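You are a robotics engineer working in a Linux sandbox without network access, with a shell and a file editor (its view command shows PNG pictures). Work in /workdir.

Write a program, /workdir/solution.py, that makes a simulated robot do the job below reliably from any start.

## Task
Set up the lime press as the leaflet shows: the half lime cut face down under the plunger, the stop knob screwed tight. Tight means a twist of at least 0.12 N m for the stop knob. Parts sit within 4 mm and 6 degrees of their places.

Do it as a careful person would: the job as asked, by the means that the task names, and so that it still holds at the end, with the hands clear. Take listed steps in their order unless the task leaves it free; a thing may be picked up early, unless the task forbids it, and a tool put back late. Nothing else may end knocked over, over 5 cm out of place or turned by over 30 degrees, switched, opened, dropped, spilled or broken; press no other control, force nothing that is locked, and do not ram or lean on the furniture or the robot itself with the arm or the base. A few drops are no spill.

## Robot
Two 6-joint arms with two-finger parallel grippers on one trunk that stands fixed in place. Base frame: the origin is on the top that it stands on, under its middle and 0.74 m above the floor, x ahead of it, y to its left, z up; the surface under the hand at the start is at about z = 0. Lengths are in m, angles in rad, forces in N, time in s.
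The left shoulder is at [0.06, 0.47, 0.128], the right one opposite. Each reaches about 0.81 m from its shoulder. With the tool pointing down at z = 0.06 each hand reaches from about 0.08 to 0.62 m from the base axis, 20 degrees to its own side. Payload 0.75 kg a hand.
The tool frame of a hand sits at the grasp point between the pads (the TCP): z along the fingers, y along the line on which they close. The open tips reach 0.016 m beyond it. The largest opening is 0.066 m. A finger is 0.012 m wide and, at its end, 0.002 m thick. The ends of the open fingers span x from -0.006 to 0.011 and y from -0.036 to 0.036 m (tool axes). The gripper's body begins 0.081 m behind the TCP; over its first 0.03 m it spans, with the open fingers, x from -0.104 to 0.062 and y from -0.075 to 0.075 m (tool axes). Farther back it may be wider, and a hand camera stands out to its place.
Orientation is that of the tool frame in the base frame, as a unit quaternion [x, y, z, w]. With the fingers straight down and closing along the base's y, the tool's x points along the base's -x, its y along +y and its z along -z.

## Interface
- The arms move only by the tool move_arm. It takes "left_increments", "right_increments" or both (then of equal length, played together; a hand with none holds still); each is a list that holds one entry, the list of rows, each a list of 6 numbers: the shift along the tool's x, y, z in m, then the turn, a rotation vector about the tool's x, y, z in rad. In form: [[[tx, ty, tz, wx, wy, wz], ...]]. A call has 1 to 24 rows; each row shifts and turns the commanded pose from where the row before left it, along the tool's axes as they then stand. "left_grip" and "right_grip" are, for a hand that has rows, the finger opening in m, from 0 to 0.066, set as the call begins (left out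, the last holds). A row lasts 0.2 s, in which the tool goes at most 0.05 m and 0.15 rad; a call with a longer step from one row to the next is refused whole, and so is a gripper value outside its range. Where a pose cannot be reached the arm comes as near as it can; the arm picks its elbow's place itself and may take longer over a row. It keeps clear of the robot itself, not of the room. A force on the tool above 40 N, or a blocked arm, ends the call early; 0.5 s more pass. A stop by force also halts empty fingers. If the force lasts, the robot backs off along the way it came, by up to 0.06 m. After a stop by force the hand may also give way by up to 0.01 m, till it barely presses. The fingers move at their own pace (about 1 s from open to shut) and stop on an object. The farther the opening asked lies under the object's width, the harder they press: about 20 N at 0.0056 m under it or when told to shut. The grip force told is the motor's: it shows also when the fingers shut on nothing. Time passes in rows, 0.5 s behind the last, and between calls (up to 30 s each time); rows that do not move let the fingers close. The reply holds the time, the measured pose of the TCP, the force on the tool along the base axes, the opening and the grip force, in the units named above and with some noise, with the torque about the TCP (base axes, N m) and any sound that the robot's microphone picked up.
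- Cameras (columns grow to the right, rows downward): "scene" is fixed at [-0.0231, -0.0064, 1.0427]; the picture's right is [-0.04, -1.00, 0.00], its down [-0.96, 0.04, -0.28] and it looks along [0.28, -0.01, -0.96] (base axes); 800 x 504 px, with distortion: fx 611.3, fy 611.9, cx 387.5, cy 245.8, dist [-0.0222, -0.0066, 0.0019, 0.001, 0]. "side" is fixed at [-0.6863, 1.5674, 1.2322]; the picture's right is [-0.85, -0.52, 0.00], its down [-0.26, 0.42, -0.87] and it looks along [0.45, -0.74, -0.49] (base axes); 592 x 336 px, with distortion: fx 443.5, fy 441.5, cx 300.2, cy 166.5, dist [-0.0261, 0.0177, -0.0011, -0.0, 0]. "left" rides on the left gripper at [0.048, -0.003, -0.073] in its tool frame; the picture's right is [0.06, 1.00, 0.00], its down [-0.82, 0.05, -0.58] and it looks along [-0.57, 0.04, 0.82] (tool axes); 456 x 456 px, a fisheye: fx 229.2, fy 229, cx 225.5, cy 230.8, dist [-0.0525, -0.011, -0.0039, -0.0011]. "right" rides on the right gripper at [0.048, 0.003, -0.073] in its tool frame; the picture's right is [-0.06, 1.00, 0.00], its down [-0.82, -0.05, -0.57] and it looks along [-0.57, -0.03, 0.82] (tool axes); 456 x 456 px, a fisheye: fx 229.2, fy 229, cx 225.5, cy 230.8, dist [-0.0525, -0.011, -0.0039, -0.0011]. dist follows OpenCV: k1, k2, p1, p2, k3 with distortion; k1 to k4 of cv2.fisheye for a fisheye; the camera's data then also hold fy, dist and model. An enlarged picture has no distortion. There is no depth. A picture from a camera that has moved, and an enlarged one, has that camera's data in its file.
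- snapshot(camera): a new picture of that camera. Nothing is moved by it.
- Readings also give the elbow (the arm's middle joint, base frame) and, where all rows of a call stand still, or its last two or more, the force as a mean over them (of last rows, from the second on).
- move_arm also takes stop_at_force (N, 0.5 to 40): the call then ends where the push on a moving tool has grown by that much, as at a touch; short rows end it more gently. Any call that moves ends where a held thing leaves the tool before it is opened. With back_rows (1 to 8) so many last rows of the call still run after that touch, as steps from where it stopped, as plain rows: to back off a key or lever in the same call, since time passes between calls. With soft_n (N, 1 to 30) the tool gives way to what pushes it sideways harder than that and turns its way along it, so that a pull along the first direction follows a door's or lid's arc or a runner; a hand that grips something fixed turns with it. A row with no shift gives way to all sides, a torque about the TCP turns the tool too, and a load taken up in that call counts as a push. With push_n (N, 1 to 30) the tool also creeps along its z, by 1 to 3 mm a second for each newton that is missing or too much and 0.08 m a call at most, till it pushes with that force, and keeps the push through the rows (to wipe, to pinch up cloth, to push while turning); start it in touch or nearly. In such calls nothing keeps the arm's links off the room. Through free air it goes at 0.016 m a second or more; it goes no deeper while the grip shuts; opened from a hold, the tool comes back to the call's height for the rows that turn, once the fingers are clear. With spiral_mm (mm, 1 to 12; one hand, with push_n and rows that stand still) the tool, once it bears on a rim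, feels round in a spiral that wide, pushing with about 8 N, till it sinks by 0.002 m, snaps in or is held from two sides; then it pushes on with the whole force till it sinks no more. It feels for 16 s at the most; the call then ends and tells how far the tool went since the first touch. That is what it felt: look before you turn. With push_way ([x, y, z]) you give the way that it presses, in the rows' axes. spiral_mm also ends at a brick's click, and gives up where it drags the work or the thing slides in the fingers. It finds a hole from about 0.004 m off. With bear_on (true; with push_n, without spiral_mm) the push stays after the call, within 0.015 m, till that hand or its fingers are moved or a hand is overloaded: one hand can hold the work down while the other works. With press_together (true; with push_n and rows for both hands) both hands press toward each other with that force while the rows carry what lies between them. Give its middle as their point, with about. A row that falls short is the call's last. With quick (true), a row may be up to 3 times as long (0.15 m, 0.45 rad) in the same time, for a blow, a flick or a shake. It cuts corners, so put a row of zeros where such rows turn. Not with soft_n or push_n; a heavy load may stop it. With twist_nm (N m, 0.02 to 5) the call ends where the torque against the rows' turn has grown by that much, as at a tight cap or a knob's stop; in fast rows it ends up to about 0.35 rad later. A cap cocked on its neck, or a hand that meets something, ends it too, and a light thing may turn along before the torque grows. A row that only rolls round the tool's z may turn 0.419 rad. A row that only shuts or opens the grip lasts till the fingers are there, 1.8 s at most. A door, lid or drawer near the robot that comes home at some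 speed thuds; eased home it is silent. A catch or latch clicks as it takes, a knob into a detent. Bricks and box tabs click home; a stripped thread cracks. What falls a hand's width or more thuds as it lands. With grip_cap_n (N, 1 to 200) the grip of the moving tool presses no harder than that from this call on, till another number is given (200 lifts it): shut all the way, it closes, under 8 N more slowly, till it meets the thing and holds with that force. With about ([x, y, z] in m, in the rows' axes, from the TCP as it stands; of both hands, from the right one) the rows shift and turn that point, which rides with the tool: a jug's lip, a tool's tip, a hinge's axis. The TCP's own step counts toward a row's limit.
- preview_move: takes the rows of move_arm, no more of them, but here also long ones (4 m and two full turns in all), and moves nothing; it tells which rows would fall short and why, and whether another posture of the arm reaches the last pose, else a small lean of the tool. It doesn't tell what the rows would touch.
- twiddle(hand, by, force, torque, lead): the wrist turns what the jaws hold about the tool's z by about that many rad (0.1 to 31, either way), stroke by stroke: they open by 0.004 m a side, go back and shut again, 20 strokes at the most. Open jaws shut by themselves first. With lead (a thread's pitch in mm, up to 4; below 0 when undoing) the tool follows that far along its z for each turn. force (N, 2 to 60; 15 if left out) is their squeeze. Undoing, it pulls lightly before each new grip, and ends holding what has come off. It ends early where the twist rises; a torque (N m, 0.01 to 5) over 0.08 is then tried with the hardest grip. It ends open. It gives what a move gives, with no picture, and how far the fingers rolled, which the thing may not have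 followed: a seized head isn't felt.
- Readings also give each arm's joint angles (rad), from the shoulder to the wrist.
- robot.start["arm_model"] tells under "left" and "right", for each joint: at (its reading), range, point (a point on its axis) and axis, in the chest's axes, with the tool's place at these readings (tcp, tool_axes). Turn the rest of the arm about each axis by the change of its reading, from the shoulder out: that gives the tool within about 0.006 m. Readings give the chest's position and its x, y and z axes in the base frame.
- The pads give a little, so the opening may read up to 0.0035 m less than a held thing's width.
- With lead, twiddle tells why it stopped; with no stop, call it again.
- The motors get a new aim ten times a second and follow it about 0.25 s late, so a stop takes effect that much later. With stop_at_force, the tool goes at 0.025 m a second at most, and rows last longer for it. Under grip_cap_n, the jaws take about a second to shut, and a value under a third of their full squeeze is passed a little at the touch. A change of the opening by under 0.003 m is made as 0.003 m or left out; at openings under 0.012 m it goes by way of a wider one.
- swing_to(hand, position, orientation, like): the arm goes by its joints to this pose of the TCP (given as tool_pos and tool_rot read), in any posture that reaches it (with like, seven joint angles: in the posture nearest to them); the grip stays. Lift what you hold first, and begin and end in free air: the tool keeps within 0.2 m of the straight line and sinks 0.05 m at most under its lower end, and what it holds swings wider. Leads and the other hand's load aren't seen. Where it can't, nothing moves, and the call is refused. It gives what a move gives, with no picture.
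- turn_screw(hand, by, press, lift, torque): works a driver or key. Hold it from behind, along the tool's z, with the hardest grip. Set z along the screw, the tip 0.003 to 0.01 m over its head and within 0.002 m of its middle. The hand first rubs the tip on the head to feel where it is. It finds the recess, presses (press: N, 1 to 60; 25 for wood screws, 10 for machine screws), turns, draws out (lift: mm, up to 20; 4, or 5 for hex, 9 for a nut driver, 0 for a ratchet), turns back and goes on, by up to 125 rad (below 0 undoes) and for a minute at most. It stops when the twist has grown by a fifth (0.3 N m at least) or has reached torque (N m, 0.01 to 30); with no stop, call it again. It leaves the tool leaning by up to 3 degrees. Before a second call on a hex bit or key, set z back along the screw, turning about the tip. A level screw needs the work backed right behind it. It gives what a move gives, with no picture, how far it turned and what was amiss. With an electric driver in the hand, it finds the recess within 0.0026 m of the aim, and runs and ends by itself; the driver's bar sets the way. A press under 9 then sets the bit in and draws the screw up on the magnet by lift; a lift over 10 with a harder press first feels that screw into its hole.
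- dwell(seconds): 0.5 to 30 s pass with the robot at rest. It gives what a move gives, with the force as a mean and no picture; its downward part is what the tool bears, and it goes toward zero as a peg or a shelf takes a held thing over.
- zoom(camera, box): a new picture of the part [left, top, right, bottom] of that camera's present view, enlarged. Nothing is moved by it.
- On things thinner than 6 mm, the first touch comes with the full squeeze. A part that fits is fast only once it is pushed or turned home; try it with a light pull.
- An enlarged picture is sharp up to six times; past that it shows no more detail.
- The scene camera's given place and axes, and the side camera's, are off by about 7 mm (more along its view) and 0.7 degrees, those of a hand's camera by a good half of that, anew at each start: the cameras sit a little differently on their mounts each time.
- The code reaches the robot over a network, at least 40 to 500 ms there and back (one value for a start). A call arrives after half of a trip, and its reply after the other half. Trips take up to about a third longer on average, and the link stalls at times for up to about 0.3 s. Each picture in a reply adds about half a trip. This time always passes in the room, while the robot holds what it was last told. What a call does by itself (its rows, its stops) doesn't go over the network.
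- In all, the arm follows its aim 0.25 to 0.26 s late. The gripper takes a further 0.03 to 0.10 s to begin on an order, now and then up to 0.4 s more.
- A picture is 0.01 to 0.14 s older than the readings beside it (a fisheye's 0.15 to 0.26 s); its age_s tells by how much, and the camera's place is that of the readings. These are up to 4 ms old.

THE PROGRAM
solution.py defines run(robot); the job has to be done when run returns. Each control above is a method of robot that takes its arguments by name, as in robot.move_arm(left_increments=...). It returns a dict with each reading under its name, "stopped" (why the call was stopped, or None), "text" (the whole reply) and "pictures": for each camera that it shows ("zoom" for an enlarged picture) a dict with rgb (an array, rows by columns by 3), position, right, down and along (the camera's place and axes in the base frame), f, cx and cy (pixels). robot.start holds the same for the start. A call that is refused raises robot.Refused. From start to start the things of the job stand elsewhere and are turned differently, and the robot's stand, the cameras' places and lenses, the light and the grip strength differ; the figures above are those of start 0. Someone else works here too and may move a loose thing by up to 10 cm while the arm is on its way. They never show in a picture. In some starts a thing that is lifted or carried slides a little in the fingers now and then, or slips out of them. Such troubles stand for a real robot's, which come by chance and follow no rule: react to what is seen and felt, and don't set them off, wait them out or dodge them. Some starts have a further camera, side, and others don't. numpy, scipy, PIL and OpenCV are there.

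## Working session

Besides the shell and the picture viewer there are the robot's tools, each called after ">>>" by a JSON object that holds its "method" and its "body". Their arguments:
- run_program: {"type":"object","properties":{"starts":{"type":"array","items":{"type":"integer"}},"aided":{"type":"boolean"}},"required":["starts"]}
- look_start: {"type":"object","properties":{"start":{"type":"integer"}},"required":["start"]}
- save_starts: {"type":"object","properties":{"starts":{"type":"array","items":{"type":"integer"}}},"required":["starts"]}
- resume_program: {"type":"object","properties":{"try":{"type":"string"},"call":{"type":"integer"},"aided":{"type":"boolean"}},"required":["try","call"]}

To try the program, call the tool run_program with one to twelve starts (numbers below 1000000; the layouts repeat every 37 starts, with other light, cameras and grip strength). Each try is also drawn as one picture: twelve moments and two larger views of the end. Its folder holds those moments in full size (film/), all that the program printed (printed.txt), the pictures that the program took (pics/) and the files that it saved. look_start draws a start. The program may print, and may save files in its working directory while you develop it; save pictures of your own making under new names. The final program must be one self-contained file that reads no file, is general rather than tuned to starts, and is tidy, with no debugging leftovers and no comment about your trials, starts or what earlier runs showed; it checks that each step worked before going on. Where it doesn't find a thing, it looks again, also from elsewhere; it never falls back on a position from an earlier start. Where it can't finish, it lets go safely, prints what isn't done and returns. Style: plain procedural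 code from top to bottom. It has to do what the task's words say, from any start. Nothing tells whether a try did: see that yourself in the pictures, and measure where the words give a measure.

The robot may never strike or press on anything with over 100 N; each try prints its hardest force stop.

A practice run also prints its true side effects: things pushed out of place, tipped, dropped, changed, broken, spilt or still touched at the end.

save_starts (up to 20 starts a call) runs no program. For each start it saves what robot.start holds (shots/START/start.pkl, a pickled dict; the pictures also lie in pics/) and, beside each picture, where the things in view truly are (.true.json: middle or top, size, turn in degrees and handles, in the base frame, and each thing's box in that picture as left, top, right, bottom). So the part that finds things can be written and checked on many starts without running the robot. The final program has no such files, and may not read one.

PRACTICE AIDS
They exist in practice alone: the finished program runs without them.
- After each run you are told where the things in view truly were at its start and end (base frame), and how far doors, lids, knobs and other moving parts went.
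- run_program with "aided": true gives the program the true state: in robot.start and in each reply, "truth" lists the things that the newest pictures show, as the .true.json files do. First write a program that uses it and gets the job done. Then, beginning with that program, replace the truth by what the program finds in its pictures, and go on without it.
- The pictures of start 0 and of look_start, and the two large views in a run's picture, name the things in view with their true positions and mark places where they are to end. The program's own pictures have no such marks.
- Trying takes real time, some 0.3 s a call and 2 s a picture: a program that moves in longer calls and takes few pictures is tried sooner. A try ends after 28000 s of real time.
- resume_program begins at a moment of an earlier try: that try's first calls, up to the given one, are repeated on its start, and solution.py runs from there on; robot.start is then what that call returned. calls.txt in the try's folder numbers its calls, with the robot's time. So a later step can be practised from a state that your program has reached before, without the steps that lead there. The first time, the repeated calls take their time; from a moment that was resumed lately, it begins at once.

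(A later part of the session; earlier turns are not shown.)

```bash
cd /workdir/dev && cat p09_travel.py p10_survey.py p11_handle.py
```

```text
# ---------------------------------------------------------------- getting about

LOOSE_THINGS = (np.eye(4), (0, 2000, 2000, 0, 65))
RISES = [rise * UP for rise in (0.02, 0.06, 0.11, 0.17)]
ASIDES = [rot_z(a) @ shift for a in np.arange(8) * np.pi / 4 for shift in ((0.06, 0, 0.005), (0.12, 0, 0.05))]


def anchor(hand):
    """Gives the arm its present pose outright, so that later rows start from a known command."""
    q = joints(hand) + np.mean(friction_band(hand, joints(hand)), axis=0)
    tool = tool_at(hand, q)
    try:
        now["reading"] = now["robot"].swing_to(
            hand=hand, position=tool[:3, 3].tolist(), orientation=Rotation.from_matrix(tool[:3, :3]).as_quat().tolist(),
            like=np.insert(q * READ_SIGNS[hand], 2, 0).tolist())
        arms[hand].update(command=q, trim=np.zeros(6), adrift=False)
    except now["robot"].Refused:
        pass


def toil(hand, path, skin, things, least, budget=np.inf):
    """How long and how narrow a path is. The last solid only counts as narrow; the others must leave the least room."""
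    total = 0.0
    for q in path:
        room = clearances(hand, q, skin, things)
        total += 1 + 10 * np.exp(-max(room.min(), 0) / (8 * MM))
        if total > budget or np.any((room < least)[:-1]):
            return np.inf
    return total


def ways_out(hand, tool, skin, things, wander):
    """Short ways from a pose, as joint readings with their toil: up, then aside, then so many in any direction."""
    first = joints_for(hand, tool)
    ways, dice = [(0.0, [first])], np.random.default_rng(0)

    def extend(cost, path, leg, margin):
        if joint_room(np.array(leg)).min() > min(0, joint_room(first).min() - 0.02):
            least = np.minimum(clearances(hand, path[-1], skin, things) - 1.5 * MM, margin)
            cost += 2 + toil(hand, leg, skin, things, least)
            ways.extend([(cost, path + leg + leg[-1:])] if cost < np.inf else [])

    for shifts, margin in ((RISES, 2 * MM), (ASIDES, 8 * MM)):
        for cost, path in list(ways):
            start = true_tool(hand, path[-1])
            for shift in shifts:
                extend(cost, path, straight(hand, start, shifted(start, shift), 12 * MM), margin)
    for _ in range(wander):
        cost, path = ways[dice.integers(len(ways))]
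        extend(cost, path, steps_between(hand, path[-1], path[-1] + dice.normal(0, 0.2, 6), 12 * MM), 10 * MM)
    return ways


def route(hand, goal, wander):
    """Joint readings that lead to the goal: out of the present place, well above the things, and in again."""
    skin, things = hand_skin(opening(hand), arms[hand]["held"]), solids(also=[LOOSE_THINGS])
    outs, backs = (ways_out(hand, end, skin, things, wander) for end in (true_tool(hand), goal))
    pairs = [(out_cost + back_cost, 0.3 * np.linalg.norm(out[-1] - back[-1]) / (18 * MM), out, back)
             for out_cost, out in outs for back_cost, back in backs]
    pairs.sort(key=lambda pair: pair[0] + pair[1])
    lowest, best = np.inf, None
    for count, (cost, length, out, back) in enumerate(pairs[:200] + pairs[200::len(pairs) // 400 + 1]):
        if cost + length > lowest or best and count > 120:
            break
        across = steps_between(hand, out[-1], back[-1], 18 * MM)
        cost += toil(hand, across, skin, things, min(3 * len(across) - 3, 12) * MM, lowest - cost)
        if cost < lowest:
            lowest, best = cost, out[1:] + across + back[::-1][1:]
    return best


def travel(hand, goal):
    """Goes to a pose by a clear way, if there is one. Tells whether it got there."""
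    if arms[hand]["adrift"] or np.abs(arms[hand]["trim"]).max() > 0.018:
        anchor(hand)
    path = route(hand, goal, 0) or route(hand, goal, 500)
    return path is not None and follow(hand, path)


def park(hand):
    """Takes the hand to its own side, where it hides nothing."""
    side = np.sign(SHOULDER[hand][1])
    goal = pose_of((0.3, 0.43 * side, 0.38), pointing(-15 * DEG * side, 12 * DEG))
    if "base" in belief:
        travel(hand, goal) or travel(hand, goal)
    else:
        tool = true_tool(hand)
        glide(hand, shifted(tool, max(0.29 - tool[2, 3], 0.01) * UP), 20 * MM)
        glide(hand, goal, 25 * MM)
    anchor(hand)


def lookout(hand, point, distance, side):
    """A comfortable pose from which the hand's camera sees a point from this far, and from so far to one side."""
    skin, things = hand_skin(opening(hand), arms[hand]["held"]), solids()
    choices = []
    for turn in np.arange(-120, 121, 15) * DEG:
        for tilt in np.array([-15, 0, 15, 30]) * DEG:
            rot = pointing(heading(point - SHOULDER[hand]) + turn, tilt)
            sight = rot @ unit(np.array([-0.3, 0, 0.95]))
            tool = pose_of(point - distance * sight - rot @ arms[hand]["mount"][:3, 3], rot)
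            cost = awkwardness(hand, [tool, shifted(tool, -0.02 * UP)], skin, things)
            choices.append((cost + 0.6 * abs(turn - side) + abs(tilt - 30 * DEG * abs(side)), tool))
    return min(choices, key=lambda choice: choice[0])[1]


# ---------------------------------------------------------------- the survey

def find(names, attempts=5):
    """Finds things anew: with the scene camera, then with the right hand's from several sides."""
    missing = list(names)
    for attempt in range(attempts):
        if attempt == 0:
            view = take("scene")
        elif "board" in belief:
            middle = belief["board"][:3, 3] + [0, (0, 0.12, -0.12, 0)[attempt - 1], 0]
            travel("right", lookout("right", middle, 0.36, (0, 0.5, -0.5, 1)[attempt - 1]))
            view = take("right")
        else:
            view = take("right")
        if not now["room"]:
            map_room(view)
        for name in missing:
            belief.pop(name, None)
        missing = [name for name in missing if not pick_out(view, name)]
        if not missing:
            return True
    return False


def calibrate(hand):
    """Learns the arm's joint offsets from the base and the board, seen from three sides."""
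    sure = 0
    for side in (0, 1, -1, 0.4, -0.4):
        travel(hand, lookout(hand, belief["base"][:3, 3] + 0.06 * UP, 0.26 if sure else 0.34, side))
        view = take(hand)
        for name in ("board", "base"):
            doubt = spread.copy()
            if look(view, name, 20 if sure else 60):
                if not sure:
                    spread[:] = doubt
                    look(view, name)
                sure += name == "base"
        if sure == 3:
            break
    return sure > 1


def face_threaded_post(hand):
    """Turns the base's frame so that its x points at the post with the thread."""
    lead = 0.0
    for side in (None, 0.8, -0.8, 0):
        if side is not None:
            travel(hand, lookout(hand, belief["base"][:3, 3] + 0.14 * UP, 0.22, side))
        view = take(hand)
        look(view, "base")
        for end in (1, -1):
            top = belief["base"] @ pose_of((end * POST_X, 0, 0.15))
            near = close_up(view, carry(top, 0.02 * UP), 0.04)
            threaded, plain = (fit([near], tip, top, doubt_of(1.2 * MM, 0.5 * DEG), 12)[1] for tip in POST_TIPS)
            lead += end * (threaded - plain) * (min(threaded, plain) > 0)
        if abs(lead) > 0.35:
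            break
    if lead < 0:
        belief["base"] = belief["base"] @ pose_of(rot=rot_z(np.pi))


# ---------------------------------------------------------------- taking and setting down

STACK = ["base", "glass", "collar", "strainer", "lime", "bar", "knob"]
# The height of the fingertips on each part and its width there in mm, and the squeeze in N.
GRIPS = {"glass": (44, 51.6, 10), "collar": (9.5, 58, 10), "strainer": (10, 58, 10), "lime": (4.5, 45, 4.5),
         "bar": (45, 39.6, 18), "knob": (11, 28, 16)}
# How high each part sits over the underside of the one below, and how deep it goes into or over it, in mm.
SEATS = {"glass": (17.5, 8), "collar": (53, 7), "strainer": (14.8, 7), "lime": (13.2, 5), "bar": (25.5, 60),
         "knob": (53.3, 13)}
AZIMUTHS = np.arange(0, 360, 6) * DEG
HOVER = 35 * MM
THREAD_START = 178.3 * MM


def grip_on(name, azimuth, tilt):
    """The tool's pose in a part's frame, with the part's axis through the ends of the pads."""
    rot = pointing(azimuth, tilt)
    return pose_of(GRIPS[name][0] * MM * UP - rot @ np.array([7 * np.sin(tilt), 0, 15]) * MM, rot)


def seat_of(name):
    """Where a part of the stack belongs, going by the one below it."""
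    below = belief[STACK[STACK.index(name) - 1]]
    point = carry(below, SEATS[name][0] * MM * UP)
    if name == "bar":
        point[:2] = belief["base"][:2, 3]
    if name == "knob":
        point = carry(belief["base"], (POST_X, 0, THREAD_START))
    return pose_of(point, belief["base"][:3, :3])


def costs_round(hand, pose, grip, rise, skin, things, step=1):
    """The awkwardness of a grip on a part at this pose, and above it, for each turn about the part's axis."""
    here, costs = joints(hand), []
    for turn in AZIMUTHS[::step]:
        tool = pose @ pose_of(rot=rot_z(turn)) @ grip
        costs.append(awkwardness(hand, [tool, shifted(tool, rise * pose[:3, 2])], skin, things)
                     + 0.05 * np.linalg.norm(joints_for(hand, tool) - here))
    return np.array(costs)


def best_grip(hand, name):
    """The cost and the grip that suit best both where the part lies and where it is to go."""
    skin, choices = hand_skin(min(GRIPS[name][1] + 20, 66) * MM), []
    around, around_seat = solids(), solids([name])
    for tilt in np.arange(0, 46, 5) * DEG:
        grip = grip_on(name, 0, tilt)
        take_up = costs_round(hand, belief[name], grip, HOVER, skin, around)
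        set_down = costs_round(hand, seat_of(name), grip, (SEATS[name][1] + 16) * MM, skin, around_seat)
        costs = take_up + (np.minimum(set_down, np.roll(set_down, len(AZIMUTHS) // 2)) if name == "bar" else set_down.min())
        choices.append((costs.min() + 0.6 * (tilt - 28 * DEG)**2, grip_on(name, AZIMUTHS[np.argmin(costs)], tilt)))
    return min(choices, key=lambda choice: choice[0])


def holding(hand):
    return abs(opening(hand) / MM - GRIPS[arms[hand]["held"][0]][1] + 1.5) < 4.5


def let_go(hand):
    """Opens the fingers and draws the hand up. Where a rim keeps them from opening, it tries a little higher."""
    name, held = arms[hand]["held"]
    width = min(GRIPS[name][1] + 9, 66) * MM
    for _ in range(3):
        set_fingers(hand, width)
        if opening(hand) > width - 2.5 * MM:
            break
        set_fingers(hand, 0, GRIPS[name][2])
        glide(hand, shifted(true_tool(hand), 3 * MM * UP), 1.5 * MM)
    believe(name, true_tool(hand) @ held, doubt_of(2.5 * MM, 4 * DEG))
    arms[hand]["held"] = None
    glide(hand, shifted(true_tool(hand), HOVER * UP), 5 * MM)


def put_back(hand):
    """Empties the hand: what it still holds is set down where it came from."""
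    goal = arms[hand]["source"] @ inverse(arms[hand]["held"][1])
    for _ in range(3):
        if holding(hand) and travel(hand, shifted(goal, HOVER * UP)):
            lower(hand, goal, 0)
            break
    let_go(hand)


def pick(hand, name):
    """Takes up a part in a way that lets it be set in its place."""
    _, width, force = GRIPS[name]
    set_fingers(hand, (width + 20) * MM)
    for rise, play in ((0.09, 5 * MM), (HOVER, 2 * MM)):
        cost, grip = best_grip(hand, name)
        if cost > (60 if rise == HOVER else 1e5):
            return False
        above = [belief[name] @ shifted(grip, r * UP) for r in np.linspace(rise, HOVER, 4)]
        if not travel(hand, next((tool for tool in above if joint_room(joints_for(hand, tool)).min() >= 0), above[-1])):
            return False
        loosen("board", doubt_of((1 * MM, 1 * MM, 0), (0, 0, 0.3 * DEG)))
        loosen(name, doubt_of((play, play, 0.1 * play), 3 * play))
        view = take(hand)
        look(view, "board")
        if not look(view, name, 20):
            return False
        if width < 50:
            look(close_up(view, carry(belief[name], 15 * MM * UP), 0.04), name)
        rest_on_top(name)
    settle(hand, belief[name] @ shifted(grip, HOVER * UP), 2 * MM, 2)
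    if not (glide(hand, belief[name] @ shifted(grip, 6 * MM * UP), 5 * MM)
            and glide(hand, belief[name] @ grip, 2.1 * MM) and settle(hand, belief[name] @ grip, 1.4 * MM)):
        return False
    above = shifted(true_tool(hand), HOVER * belief[name][:3, 2])
    held = inverse(true_tool(hand)) @ belief[name]
    set_fingers(hand, 0, force)
    held[1, 3] -= carry(held, GRIPS[name][0] * MM * UP)[1]
    arms[hand].update(held=(name, held), source=belief[name])
    if not holding(hand):
        let_go(hand)
        return False
    if glide(hand, above, 5 * MM) and check_hold(hand):
        return True
    put_back(hand)
    return False


def check_hold(hand, guides=()):
    """Measures the held part and the things it is to be set on. Gives those of them all that it saw."""
    name, view = arms[hand]["held"][0], take(hand)
    if not (holding(hand) and look_at_held(view, hand)):
        return []
    seen = [guide for guide in guides if look(view, guide, 12)]
    if name in ("lime", "knob"):
        near = close_up(view, carry(belief[name], 5 * MM * UP), 0.033)
        look_at_held(near, hand)
        if "strainer" in seen and name == "lime":
            look(near, "strainer")
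    return [name] + seen


def bring(hand, name):
    """Brings the held part over its seat, checking both by eye. Gives the tool's pose for the part in its seat."""
    depth, guides, seen = SEATS[name][1] * MM, ["base"] + now["placed"][-2:], set()
    skin, grip = hand_skin(min(GRIPS[name][1] + 9, 66) * MM), inverse(arms[hand]["held"][1])
    step = len(AZIMUTHS) // 2 if name == "bar" else 1
    costs = costs_round(hand, seat_of(name), grip, depth + 10 * MM, skin, solids(), step)
    turn = AZIMUTHS[::step][np.argmin(costs)]
    facing = heading((seat_of(name) @ pose_of(rot=rot_z(turn)) @ grip)[:3, 1])
    for attempt in range(6 if costs.min() < 1e5 else 0):
        grip = inverse(arms[hand]["held"][1])
        if name != "bar":
            turn = facing - heading((seat_of(name) @ grip)[:3, 1])
        goal = seat_of(name) @ pose_of(rot=rot_z(turn)) @ grip
        above = shifted(goal, depth * UP + (6 if attempt else 16) * MM * UP)
        miss = gap(above, true_tool(hand))
        if attempt > 1 and np.linalg.norm(miss[:3]) < (0.5 + 0.6 * attempt) * MM and np.linalg.norm(miss[3:]) < 2 * DEG:
            return goal if guides[-1] in seen else None
        if attempt:
            settle(hand, above, 1 * MM, 2)
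        elif not travel(hand, above):
            return None
        found = check_hold(hand, guides)
        if len(found) < 2:
            return None
        seen.update(found)
    return None


def lower(hand, goal, gap_left):
    """Lowers the held part till it hangs just over its seat, and no farther than lets the fingers open."""
    skin, things = hand_skin(opening(hand) + 6 * MM), solids()
    while gap_left < 7 * MM and clearances(hand, joints_for(hand, shifted(goal, gap_left * UP)), skin, things).min() < 0:
        gap_left += 0.5 * MM
    for height in (gap_left + 6 * MM, gap_left):
        glide(hand, shifted(goal, height * UP), 2.5 * MM, touching=height < 6 * MM)
    return holding(hand)


def start_on_thread(hand, goal):
    """Presses the held knob over the post's tip, feeling round for it if need be. Tells whether it went on."""
    low = shifted(goal, -4 * MM * UP)
    glide(hand, shifted(goal, 7 * MM * UP), 2.5 * MM)
    glide(hand, low, 1.5 * MM, touching=True)
    for radius in (0, 1.5 * MM, 2.5 * MM, 3.5 * MM):
        if radius:
            ring = [shifted(low, radius * rot_z(a)[:, 0]) for a in np.arange(20) * np.pi / 10] + [low]
            follow(hand, [joints_for(hand, pose) for pose in ring], touching=True)
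        if true_tool(hand)[2, 3] < goal[2, 3] + 2.4 * MM:
            break
    return "base" in check_hold(hand, ["base"]) and abs(belief["knob"][2, 3] - seat_of("knob")[2, 3]) < 2.6 * MM


def see_in_place(hand, name, play=1 * MM):
    """Looks for a part where it belongs, and tells whether it is thereabouts."""
    view = take(hand)
    follow_base(view, play)
    seat = seat_of(name)
    if name == "knob":
        believe(name, shifted(seat, -3 * MM * UP), doubt_of((1 * MM, 1 * MM, 3 * MM), 0.5 * DEG))
        view = close_up(view, carry(seat, 12 * MM * UP), 0.035)
    else:
        facing = heading(belief[name][:3, 0]) if name in belief else heading(seat[:3, 0])
        believe(name, pose_of(seat[:3, 3], rot_z(facing)), doubt_of(3 * MM, 4 * DEG))
    tie(name, np.diag([1, 1, 1, 0, 0, 0]) @ np.eye(len(spread))[block("base")])
    return look(view, name, 20)


def is_seated(name):
    miss = belief[name][:3, 3] - seat_of(name)[:3, 3]
    high_enough = miss[2] > (-9 if name == "knob" else -2.5) * MM
    return (np.linalg.norm(miss[:2]) < 3.6 * MM and miss[2] < 2.5 * MM and high_enough
            and angle_between(belief[name][:3, 2], UP) < (8 if name == "lime" else 5) * DEG)


def set_in_place(name):
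    """Puts one part in its place with the right hand, and looks whether it sits there."""
    if not pick("right", name):
        return False
    goal = bring("right", name)
    drop = (3.5 if name == "lime" else 1.2) * MM
    if goal is None or not (start_on_thread("right", goal) if name == "knob" else lower("right", goal, drop)):
        put_back("right")
        return False
    let_go("right")
    return see_in_place("right", name) and is_seated(name)


def take_stock(name):
    """After a setback: sees where the base and this part now are. Tells whether it found both."""
    park("right")
    if not follow_base(take("scene"), 25 * MM, 60):
        print("base not seen from the scene camera")
    travel("right", lookout("right", belief["base"][:3, 3] + 0.08 * UP, 0.26, 0.4))
    if not follow_base(take("right"), 4 * MM):
        return False
    park("right")
    if find([name], 1):
        return True
    for side in (0.5, -0.5):
        travel("right", lookout("right", seat_of(name)[:3, 3], 0.22, side))
        if see_in_place("right", name):
            return True
    park("right")
    return find([name])
```

```bash
cd /workdir/dev && cat p12_knob.py p13_run.py lib.py show.py; ls /workdir/runs | tail -20
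```

```text
# ---------------------------------------------------------------- screwing the stop knob down

STROKE = 2.6
TIGHT = 0.12


def screwing_pose(hand, tilt):
    """The pose at which a stroke begins: the tool's axis through the knob's head, the wrist rolled back."""
    head = carry(belief["knob"], 20 * MM * UP)
    rot = pointing(heading(head - SHOULDER[hand]), tilt) @ rot_z(-STROKE)
    return pose_of(head - 6 * MM * rot[:, 2], rot)


def screwing_plan():
    """The hand that can best turn the knob, and the least lean with which it reaches there."""
    skin, things, choices = hand_skin(44 * MM), solids(["knob"]), []
    for hand in SHOULDER:
        for tilt in np.arange(0, 25) * DEG:
            tool = screwing_pose(hand, tilt)
            cost = awkwardness(hand, [tool, shifted(tool, 25 * MM * UP)], skin, things)
            choices.append((cost + 12 * tilt + 0.3 * (hand == "left"), hand, tilt))
    return min(choices)[1:]


def roll(hand, angle, step, **options):
    """Turns the last joint alone to this angle."""
    start = arms[hand]["command"]
    count = int(abs(angle - start[5]) / step) + 1
    return send(hand, list(np.linspace(start, np.r_[start[:5], angle], count + 1)[1:]), **options)


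def twist(hand, count):
    """The mean of so many readings of the torque on the last joint, with its friction."""
    felt = []
    for _ in range(count):
        felt.append(-true_tool(hand)[:3, 2] @ now["reading"][hand + "_ft_torque"])
        send(hand, [])
    return np.mean(felt)


def bear_down(hand, depth):
    """Presses the knob down, which keeps the base from sliding and lets the hand follow the thread."""
    glide(hand, shifted(true_tool(hand), -depth * UP), 2 * MM, touching=True)


def grip_knob(hand, tilt):
    """Centres the open fingers on the knob and shuts them lightly."""
    for _ in range(4):
        if not see_in_place(hand, "knob", 2 * MM):
            return False
        goal = screwing_pose(hand, tilt)
        far = np.linalg.norm(gap(goal, true_tool(hand))[:3]) > 12 * MM
        settle(hand, goal, 0.9 * MM)
        if not far:
            break
    set_fingers(hand, 0, 12)
    return abs(opening(hand) - 27 * MM) < 4 * MM


def wring(hand, idle):
    """Turns on a little with the hardest grip. Gives the twist that this took, beyond the idle one."""
    set_fingers(hand, 0)
    bear_down(hand, 14 * MM)
    for _ in range(9):
        roll(hand, arms[hand]["command"][5] + 0.04, 0.02)
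        felt = twist(hand, 5) - idle
        if felt > 1.7 * TIGHT:
            break
    return (felt + twist(hand, 5) - idle) / 2


def screw_down(hand, tilt):
    """Turns the knob stroke by stroke, and tells whether it got tight."""
    idle = [0.04]
    for _ in range(14):
        if not grip_knob(hand, tilt):
            return False
        bear_down(hand, 8 * MM)
        while arms[hand]["command"][5] < STROKE - 0.1:
            through = roll(hand, min(arms[hand]["command"][5] + 1.3, STROKE), 0.06, twist_nm=0.06)
            felt = twist(hand, 3)
            if through and felt < 0.1:
                idle.append(felt)
                continue
            if wring(hand, np.mean(idle)) > 1.15 * TIGHT:
                return True
            break
        set_fingers(hand, 42 * MM)
        roll(hand, -STROKE, 0.13)
    return False


def tighten():
    """Screws the knob tight with the hand that suits, and takes that hand away."""
    hand, tilt = screwing_plan()
    if hand == "left":
        park("right")
        calibrate("left")
    set_fingers(hand, 42 * MM)
    tight = travel(hand, shifted(screwing_pose(hand, tilt), 25 * MM * UP)) and screw_down(hand, tilt)
    set_fingers(hand, 42 * MM)
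    glide(hand, shifted(true_tool(hand), 25 * MM * UP), 5 * MM)
    park(hand)
    return tight


# ---------------------------------------------------------------- the job

def assemble():
    """Sets the parts in their places in the leaflet's order. Gives those that it could not place."""
    setbacks = 0
    for name in STACK[1:]:
        checkpoint(name)
        while not (name in belief and is_seated(name) or set_in_place(name)):
            setbacks += 1
            if setbacks > 8 or not take_stock(name):
                return STACK[STACK.index(name):]
        now["placed"].append(name)
    return []


def run(robot):
    begin(robot)
    for hand in SHOULDER:
        park(hand)
    things = ["board", "base", "lime", "collar", "bar", "knob", "strainer", "glass"]
    if not find(things):
        print("Not done: could not find the", ", ".join(name for name in things if name not in belief))
        return
    if not calibrate("right"):
        print("Not done: the hand's camera could not make out the base")
        return
    face_threaded_post("right")
    left_over = assemble()
    if left_over:
        park("right")
        print("Not done: could not place the", ", ".join(left_over))
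        return
    checkpoint("screw")
    if not tighten():
        print("Not done: the stop knob is not tight")
import glob
exec(''.join(open(p).read() for p in sorted(glob.glob('/workdir/dev/p[0-9]*_*.py'))))
from ut import *
np.set_printoptions(precision=1,suppress=True,linewidth=220)
def run_dir(r): return (glob.glob(f'/workdir/runs/{r}')+glob.glob(f'/workdir/runs/{r}*'))[0]
def load_cp(r,tag):
    n,b,s,a,room=pickle.load(open(run_dir(r)+f'/cp_{tag}.pkl','rb'))
    belief.clear(); belief.update(b); spread[:]=s; arms.update(a); now.update(room=room[0],placed=room[1])
def load_view(r,k):
    v=pickle.load(open(run_dir(r)+'/views.pkl','rb'))[k]
    belief.clear(); belief.update(v['belief']); now['reading']=v['reading']
    for h in v['held']: arms[h]['held']=v['held'][h]
    return v
def names_of(leaving_out=()):
    held=[a['held'][0] for a in arms.values() if a['held']]
    return [n+str(i) for n in BODIES for i,b in enumerate(BODIES[n]) if n in belief and n not in leaving_out and n not in held]+['table','foot','foot2','trunk','s1','s2','s3','s4','wall','leaflet','x']
def audit(hand,path,width,every=1):
    skin=hand_skin(width,arms[hand]['held']); things=solids(); N=names_of()
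    for q in path[::every]:
        c=clearances(hand,q,skin,things); k=np.argmin(c); t=true_tool(hand,q)
        elbow,wrist,_,_=links_at(hand,q+belief[hand]); pts=np.concatenate([carry(t,skin),np.linspace(wrist,elbow,10)])
        j=np.argmin(distances(things,pts)[k])
        print(t[:3,3]/MM,'q',q.round(2).tolist(),N[k],'%.1f'%(c[k]/MM),skin[j]/MM if j<len(skin) else 'arm')
def rebuild(v):
    """A saved view, ready for fitting again."""
    belief.clear(); belief.update({k:b.copy() for k,b in v['belief'].items()}); now['reading']=v['reading']
    w=view_of(dict(v,rgb=cv2.imdecode(v['png'],1)),v['pose']); w['open']=cv2.imdecode(v['mask'],0); name=v['name']
    w['blockers']=[({"pieces": SHAPES["base"]["pieces"][1:]} if o=="base" else SHAPES[o], belief[o]) for o in SHAPES if o in belief and o not in (name,"board") and name in belief and np.linalg.norm(gap(belief[o],belief[name])[:3])<0.28]
    return w
def all_views(r): return pickle.load(open(run_dir(r)+'/views.pkl','rb'))
def tile(w,shape,pose,size=380):
    px=trace(w,shape,pose)[0]; im=w['rgb']
    if len(px): c=(px.min(0)+px.max(0))/2; h=max(np.ptp(px,axis=0).max()*0.7,40)
    else: c=np.array(im.shape[1::-1])/2; h=max(im.shape)/2
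    s=size/(2*h); M=np.array([[s,0,size/2-s*c[0]],[0,s,size/2-s*c[1]]]); out=cv2.warpAffine(im,M,(size,size),flags=cv2.INTER_CUBIC)
    for p in px: cv2.circle(out,tuple(np.round((M@[*p,1])*8).astype(int)),6,(255,0,0),-1,cv2.LINE_AA,3)
    return out
import sys
from ut import *
def views(run): return pickle.load(open((glob.glob(f'/workdir/runs/{run}/views.pkl')+glob.glob(f'/workdir/runs/{run}*/views.pkl'))[0],'rb'))
def tile(v,size=380,crop=True):
    im=cv2.imdecode(v['png'],1); px=v['px']
    if crop and len(px):
        c=(px.min(0)+px.max(0))/2; h=max(np.ptp(px,axis=0).max()*0.7,40)
    else: c=np.array(im.shape[1::-1])/2; h=max(im.shape)/2
    s=size/(2*h); M=np.array([[s,0,size/2-s*c[0]],[0,s,size/2-s*c[1]]])
    out=cv2.warpAffine(im,M,(size,size),flags=cv2.INTER_CUBIC)
    for p in px: cv2.circle(out,tuple(np.round((M@[*p,1])*8).astype(int)),6,(255,0,0),-1,cv2.LINE_AA,3)
    return out
if __name__=='__main__':
    ims=[];lab=[]; crop='-f' not in sys.argv
    for a in sys.argv[1:]:
        if a=='-f': continue
        if '_' in a: V=views(a); continue
        v=V[int(a)]; ims.append(tile(v,crop=crop)); lab.append('#%s %s %.2f'%(a,v['name'],v['share']))
    sheet(ims,4,'a',lab)
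020_start3
021_start4
022_start4
023_start4
024_start4
025_start4
026_start1
026_start2
026_start3
026_start30
027_start1
028_start1
029_start1
029_start11
029_start2
029_start30
029_start5
029_start6
029_start7
029_start8
```

```bash
cd /workdir/dev && ./L 029_start2 | head -80; echo ======; ./L 029_start11 | head -60
```

```text
  58.2 CHECKPOINT glass 26
 120.0 c49 is_seated glass True miss [-0.2 -1.3 -0. ] tilt 0.9 
 120.0 CHECKPOINT collar 49
 202.5 c81 is_seated collar True miss [ 0.7 -0.2  0.2] tilt 0.3 
 202.5 CHECKPOINT strainer 81
 321.6 c124 set_in_place strainer False  (12s)
 453.5 c173 set_in_place strainer False  (12s)
 544.6 c208 is_seated strainer True miss [ 1.2 -0.6 -0.1] tilt 0.3 
 544.6 CHECKPOINT lime 208
 641.5 c250 is_seated lime True miss [1.1 1.3 0.2] tilt 0.8 
 641.5 CHECKPOINT bar 250
 723.5 c281 is_seated bar True miss [ 0.5 -0.3 -0.1] tilt 0.4 
 723.5 CHECKPOINT knob 281
 745.6 c288 pick knob False  (4s)
 745.6 c288 set_in_place knob False  (4s)
 894.9 c348 set_in_place knob False  (14s)
 994.1 c389 start_on_thread False  
1023.8 c396 set_in_place knob False  (11s)
1086.7 STOPPED move_arm stopped in row 9 (right hand): the held thing left the tool
1092.5 c422 travel False miss [ 34.5 317.5  74.8] [ -0.2  -0.  -59.6] at [ 342.8 -266.7  158.2] F [0.1, -0.4, 0.9] 
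1097.5 c424 set_in_place knob False  (6s)
1125.3 c436 find False  
1135.5 c440 see_in_place knob False  
1145.0 c444 see_in_place knob False  
1194.0 c464 pick knob False  
1194.0 c464 set_in_place knob False  
1223.2 c475 find False  
1233.4 c479 see_in_place knob False  
1242.9 c483 see_in_place knob False  
1291.5 c503 pick knob False  
1291.5 c503 set_in_place knob False  
1320.2 c514 find False  
1330.4 c518 see_in_place knob False  
1340.0 c522 see_in_place knob False  
1388.5 c542 pick knob False  
1388.5 c542 set_in_place knob False  
======
  61.2 CHECKPOINT glass 32
  73.6 c37 pick glass False  (5s)
  73.6 c37 set_in_place glass False  (5s)
 167.8 c75 is_seated glass True miss [-0.7  0.  -0.2] tilt 0.1 
 167.8 CHECKPOINT collar 75
 250.2 c108 is_seated collar True miss [0.2 0.7 0.2] tilt 0.4 
 250.2 CHECKPOINT strainer 108
 292.5 STOPPED move_arm stopped in row 5 (right hand): the held thing left the tool
 297.7 c123 travel False miss [ 46.9 355.5  41. ] [  2.5   3.1 -77. ] at [ 156.5 -291.9   90.3] F [1.5, 1.8, 0.1] 
 302.0 c125 set_in_place strainer False  (7s)
 401.0 c168 is_seated strainer True miss [-0.2 -0.7  0.1] tilt 0.2 
 401.0 CHECKPOINT lime 168
 431.0 STOPPED move_arm stopped in row 10 (right hand): the held thing left the tool
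 436.6 c184 travel False miss [-101.5  270.3   26.2] [ 0.9 -0.2  6.2] at [ 303.5 -206.5  111.4] F [-3.2, -3.8, -0.6] 
 441.0 c186 set_in_place lime False  (7s)
 494.8 c213 pick lime False  (5s)
 494.8 c213 set_in_place lime False  (5s)
 548.0 c239 pick lime False  (4s)
 548.0 c239 set_in_place lime False  (4s)
 602.2 c265 pick lime False  (5s)
 602.2 c265 set_in_place lime False  (5s)
 657.7 c292 pick lime False  (5s)
 657.7 c292 set_in_place lime False  (5s)
 716.9 c321 pick lime False  (5s)
 716.9 c321 set_in_place lime False  (5s)
 768.8 c346 pick lime False  (5s)
 768.8 c346 set_in_place lime False  (5s)
```

```bash
cd /workdir && ls runs/029_start2 runs/029_start2/film | head -60; ls start0/pics; cat runs/029_start2/printed.txt | head
```

```text
runs/029_start2:
calls.txt
cp_bar.pkl
cp_collar.pkl
cp_glass.pkl
cp_knob.pkl
cp_lime.pkl
cp_strainer.pkl
debug.txt
film
film.png
moves.pkl
pics
printed.txt
solution.py
views.pkl

runs/029_start2/film:
00_0s.png
01_54s.png
02_117s.png
03_219s.png
04_333s.png
05_480s.png
06_702s.png
07_825s.png
08_976s.png
09_1126s.png
10_1255s.png
11_1401s.png
000_left.json
000_left.png
000_right.json
000_right.png
000_scene.json
000_scene.png
000_side.json
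000_side.png
Not done: could not place the knob
```

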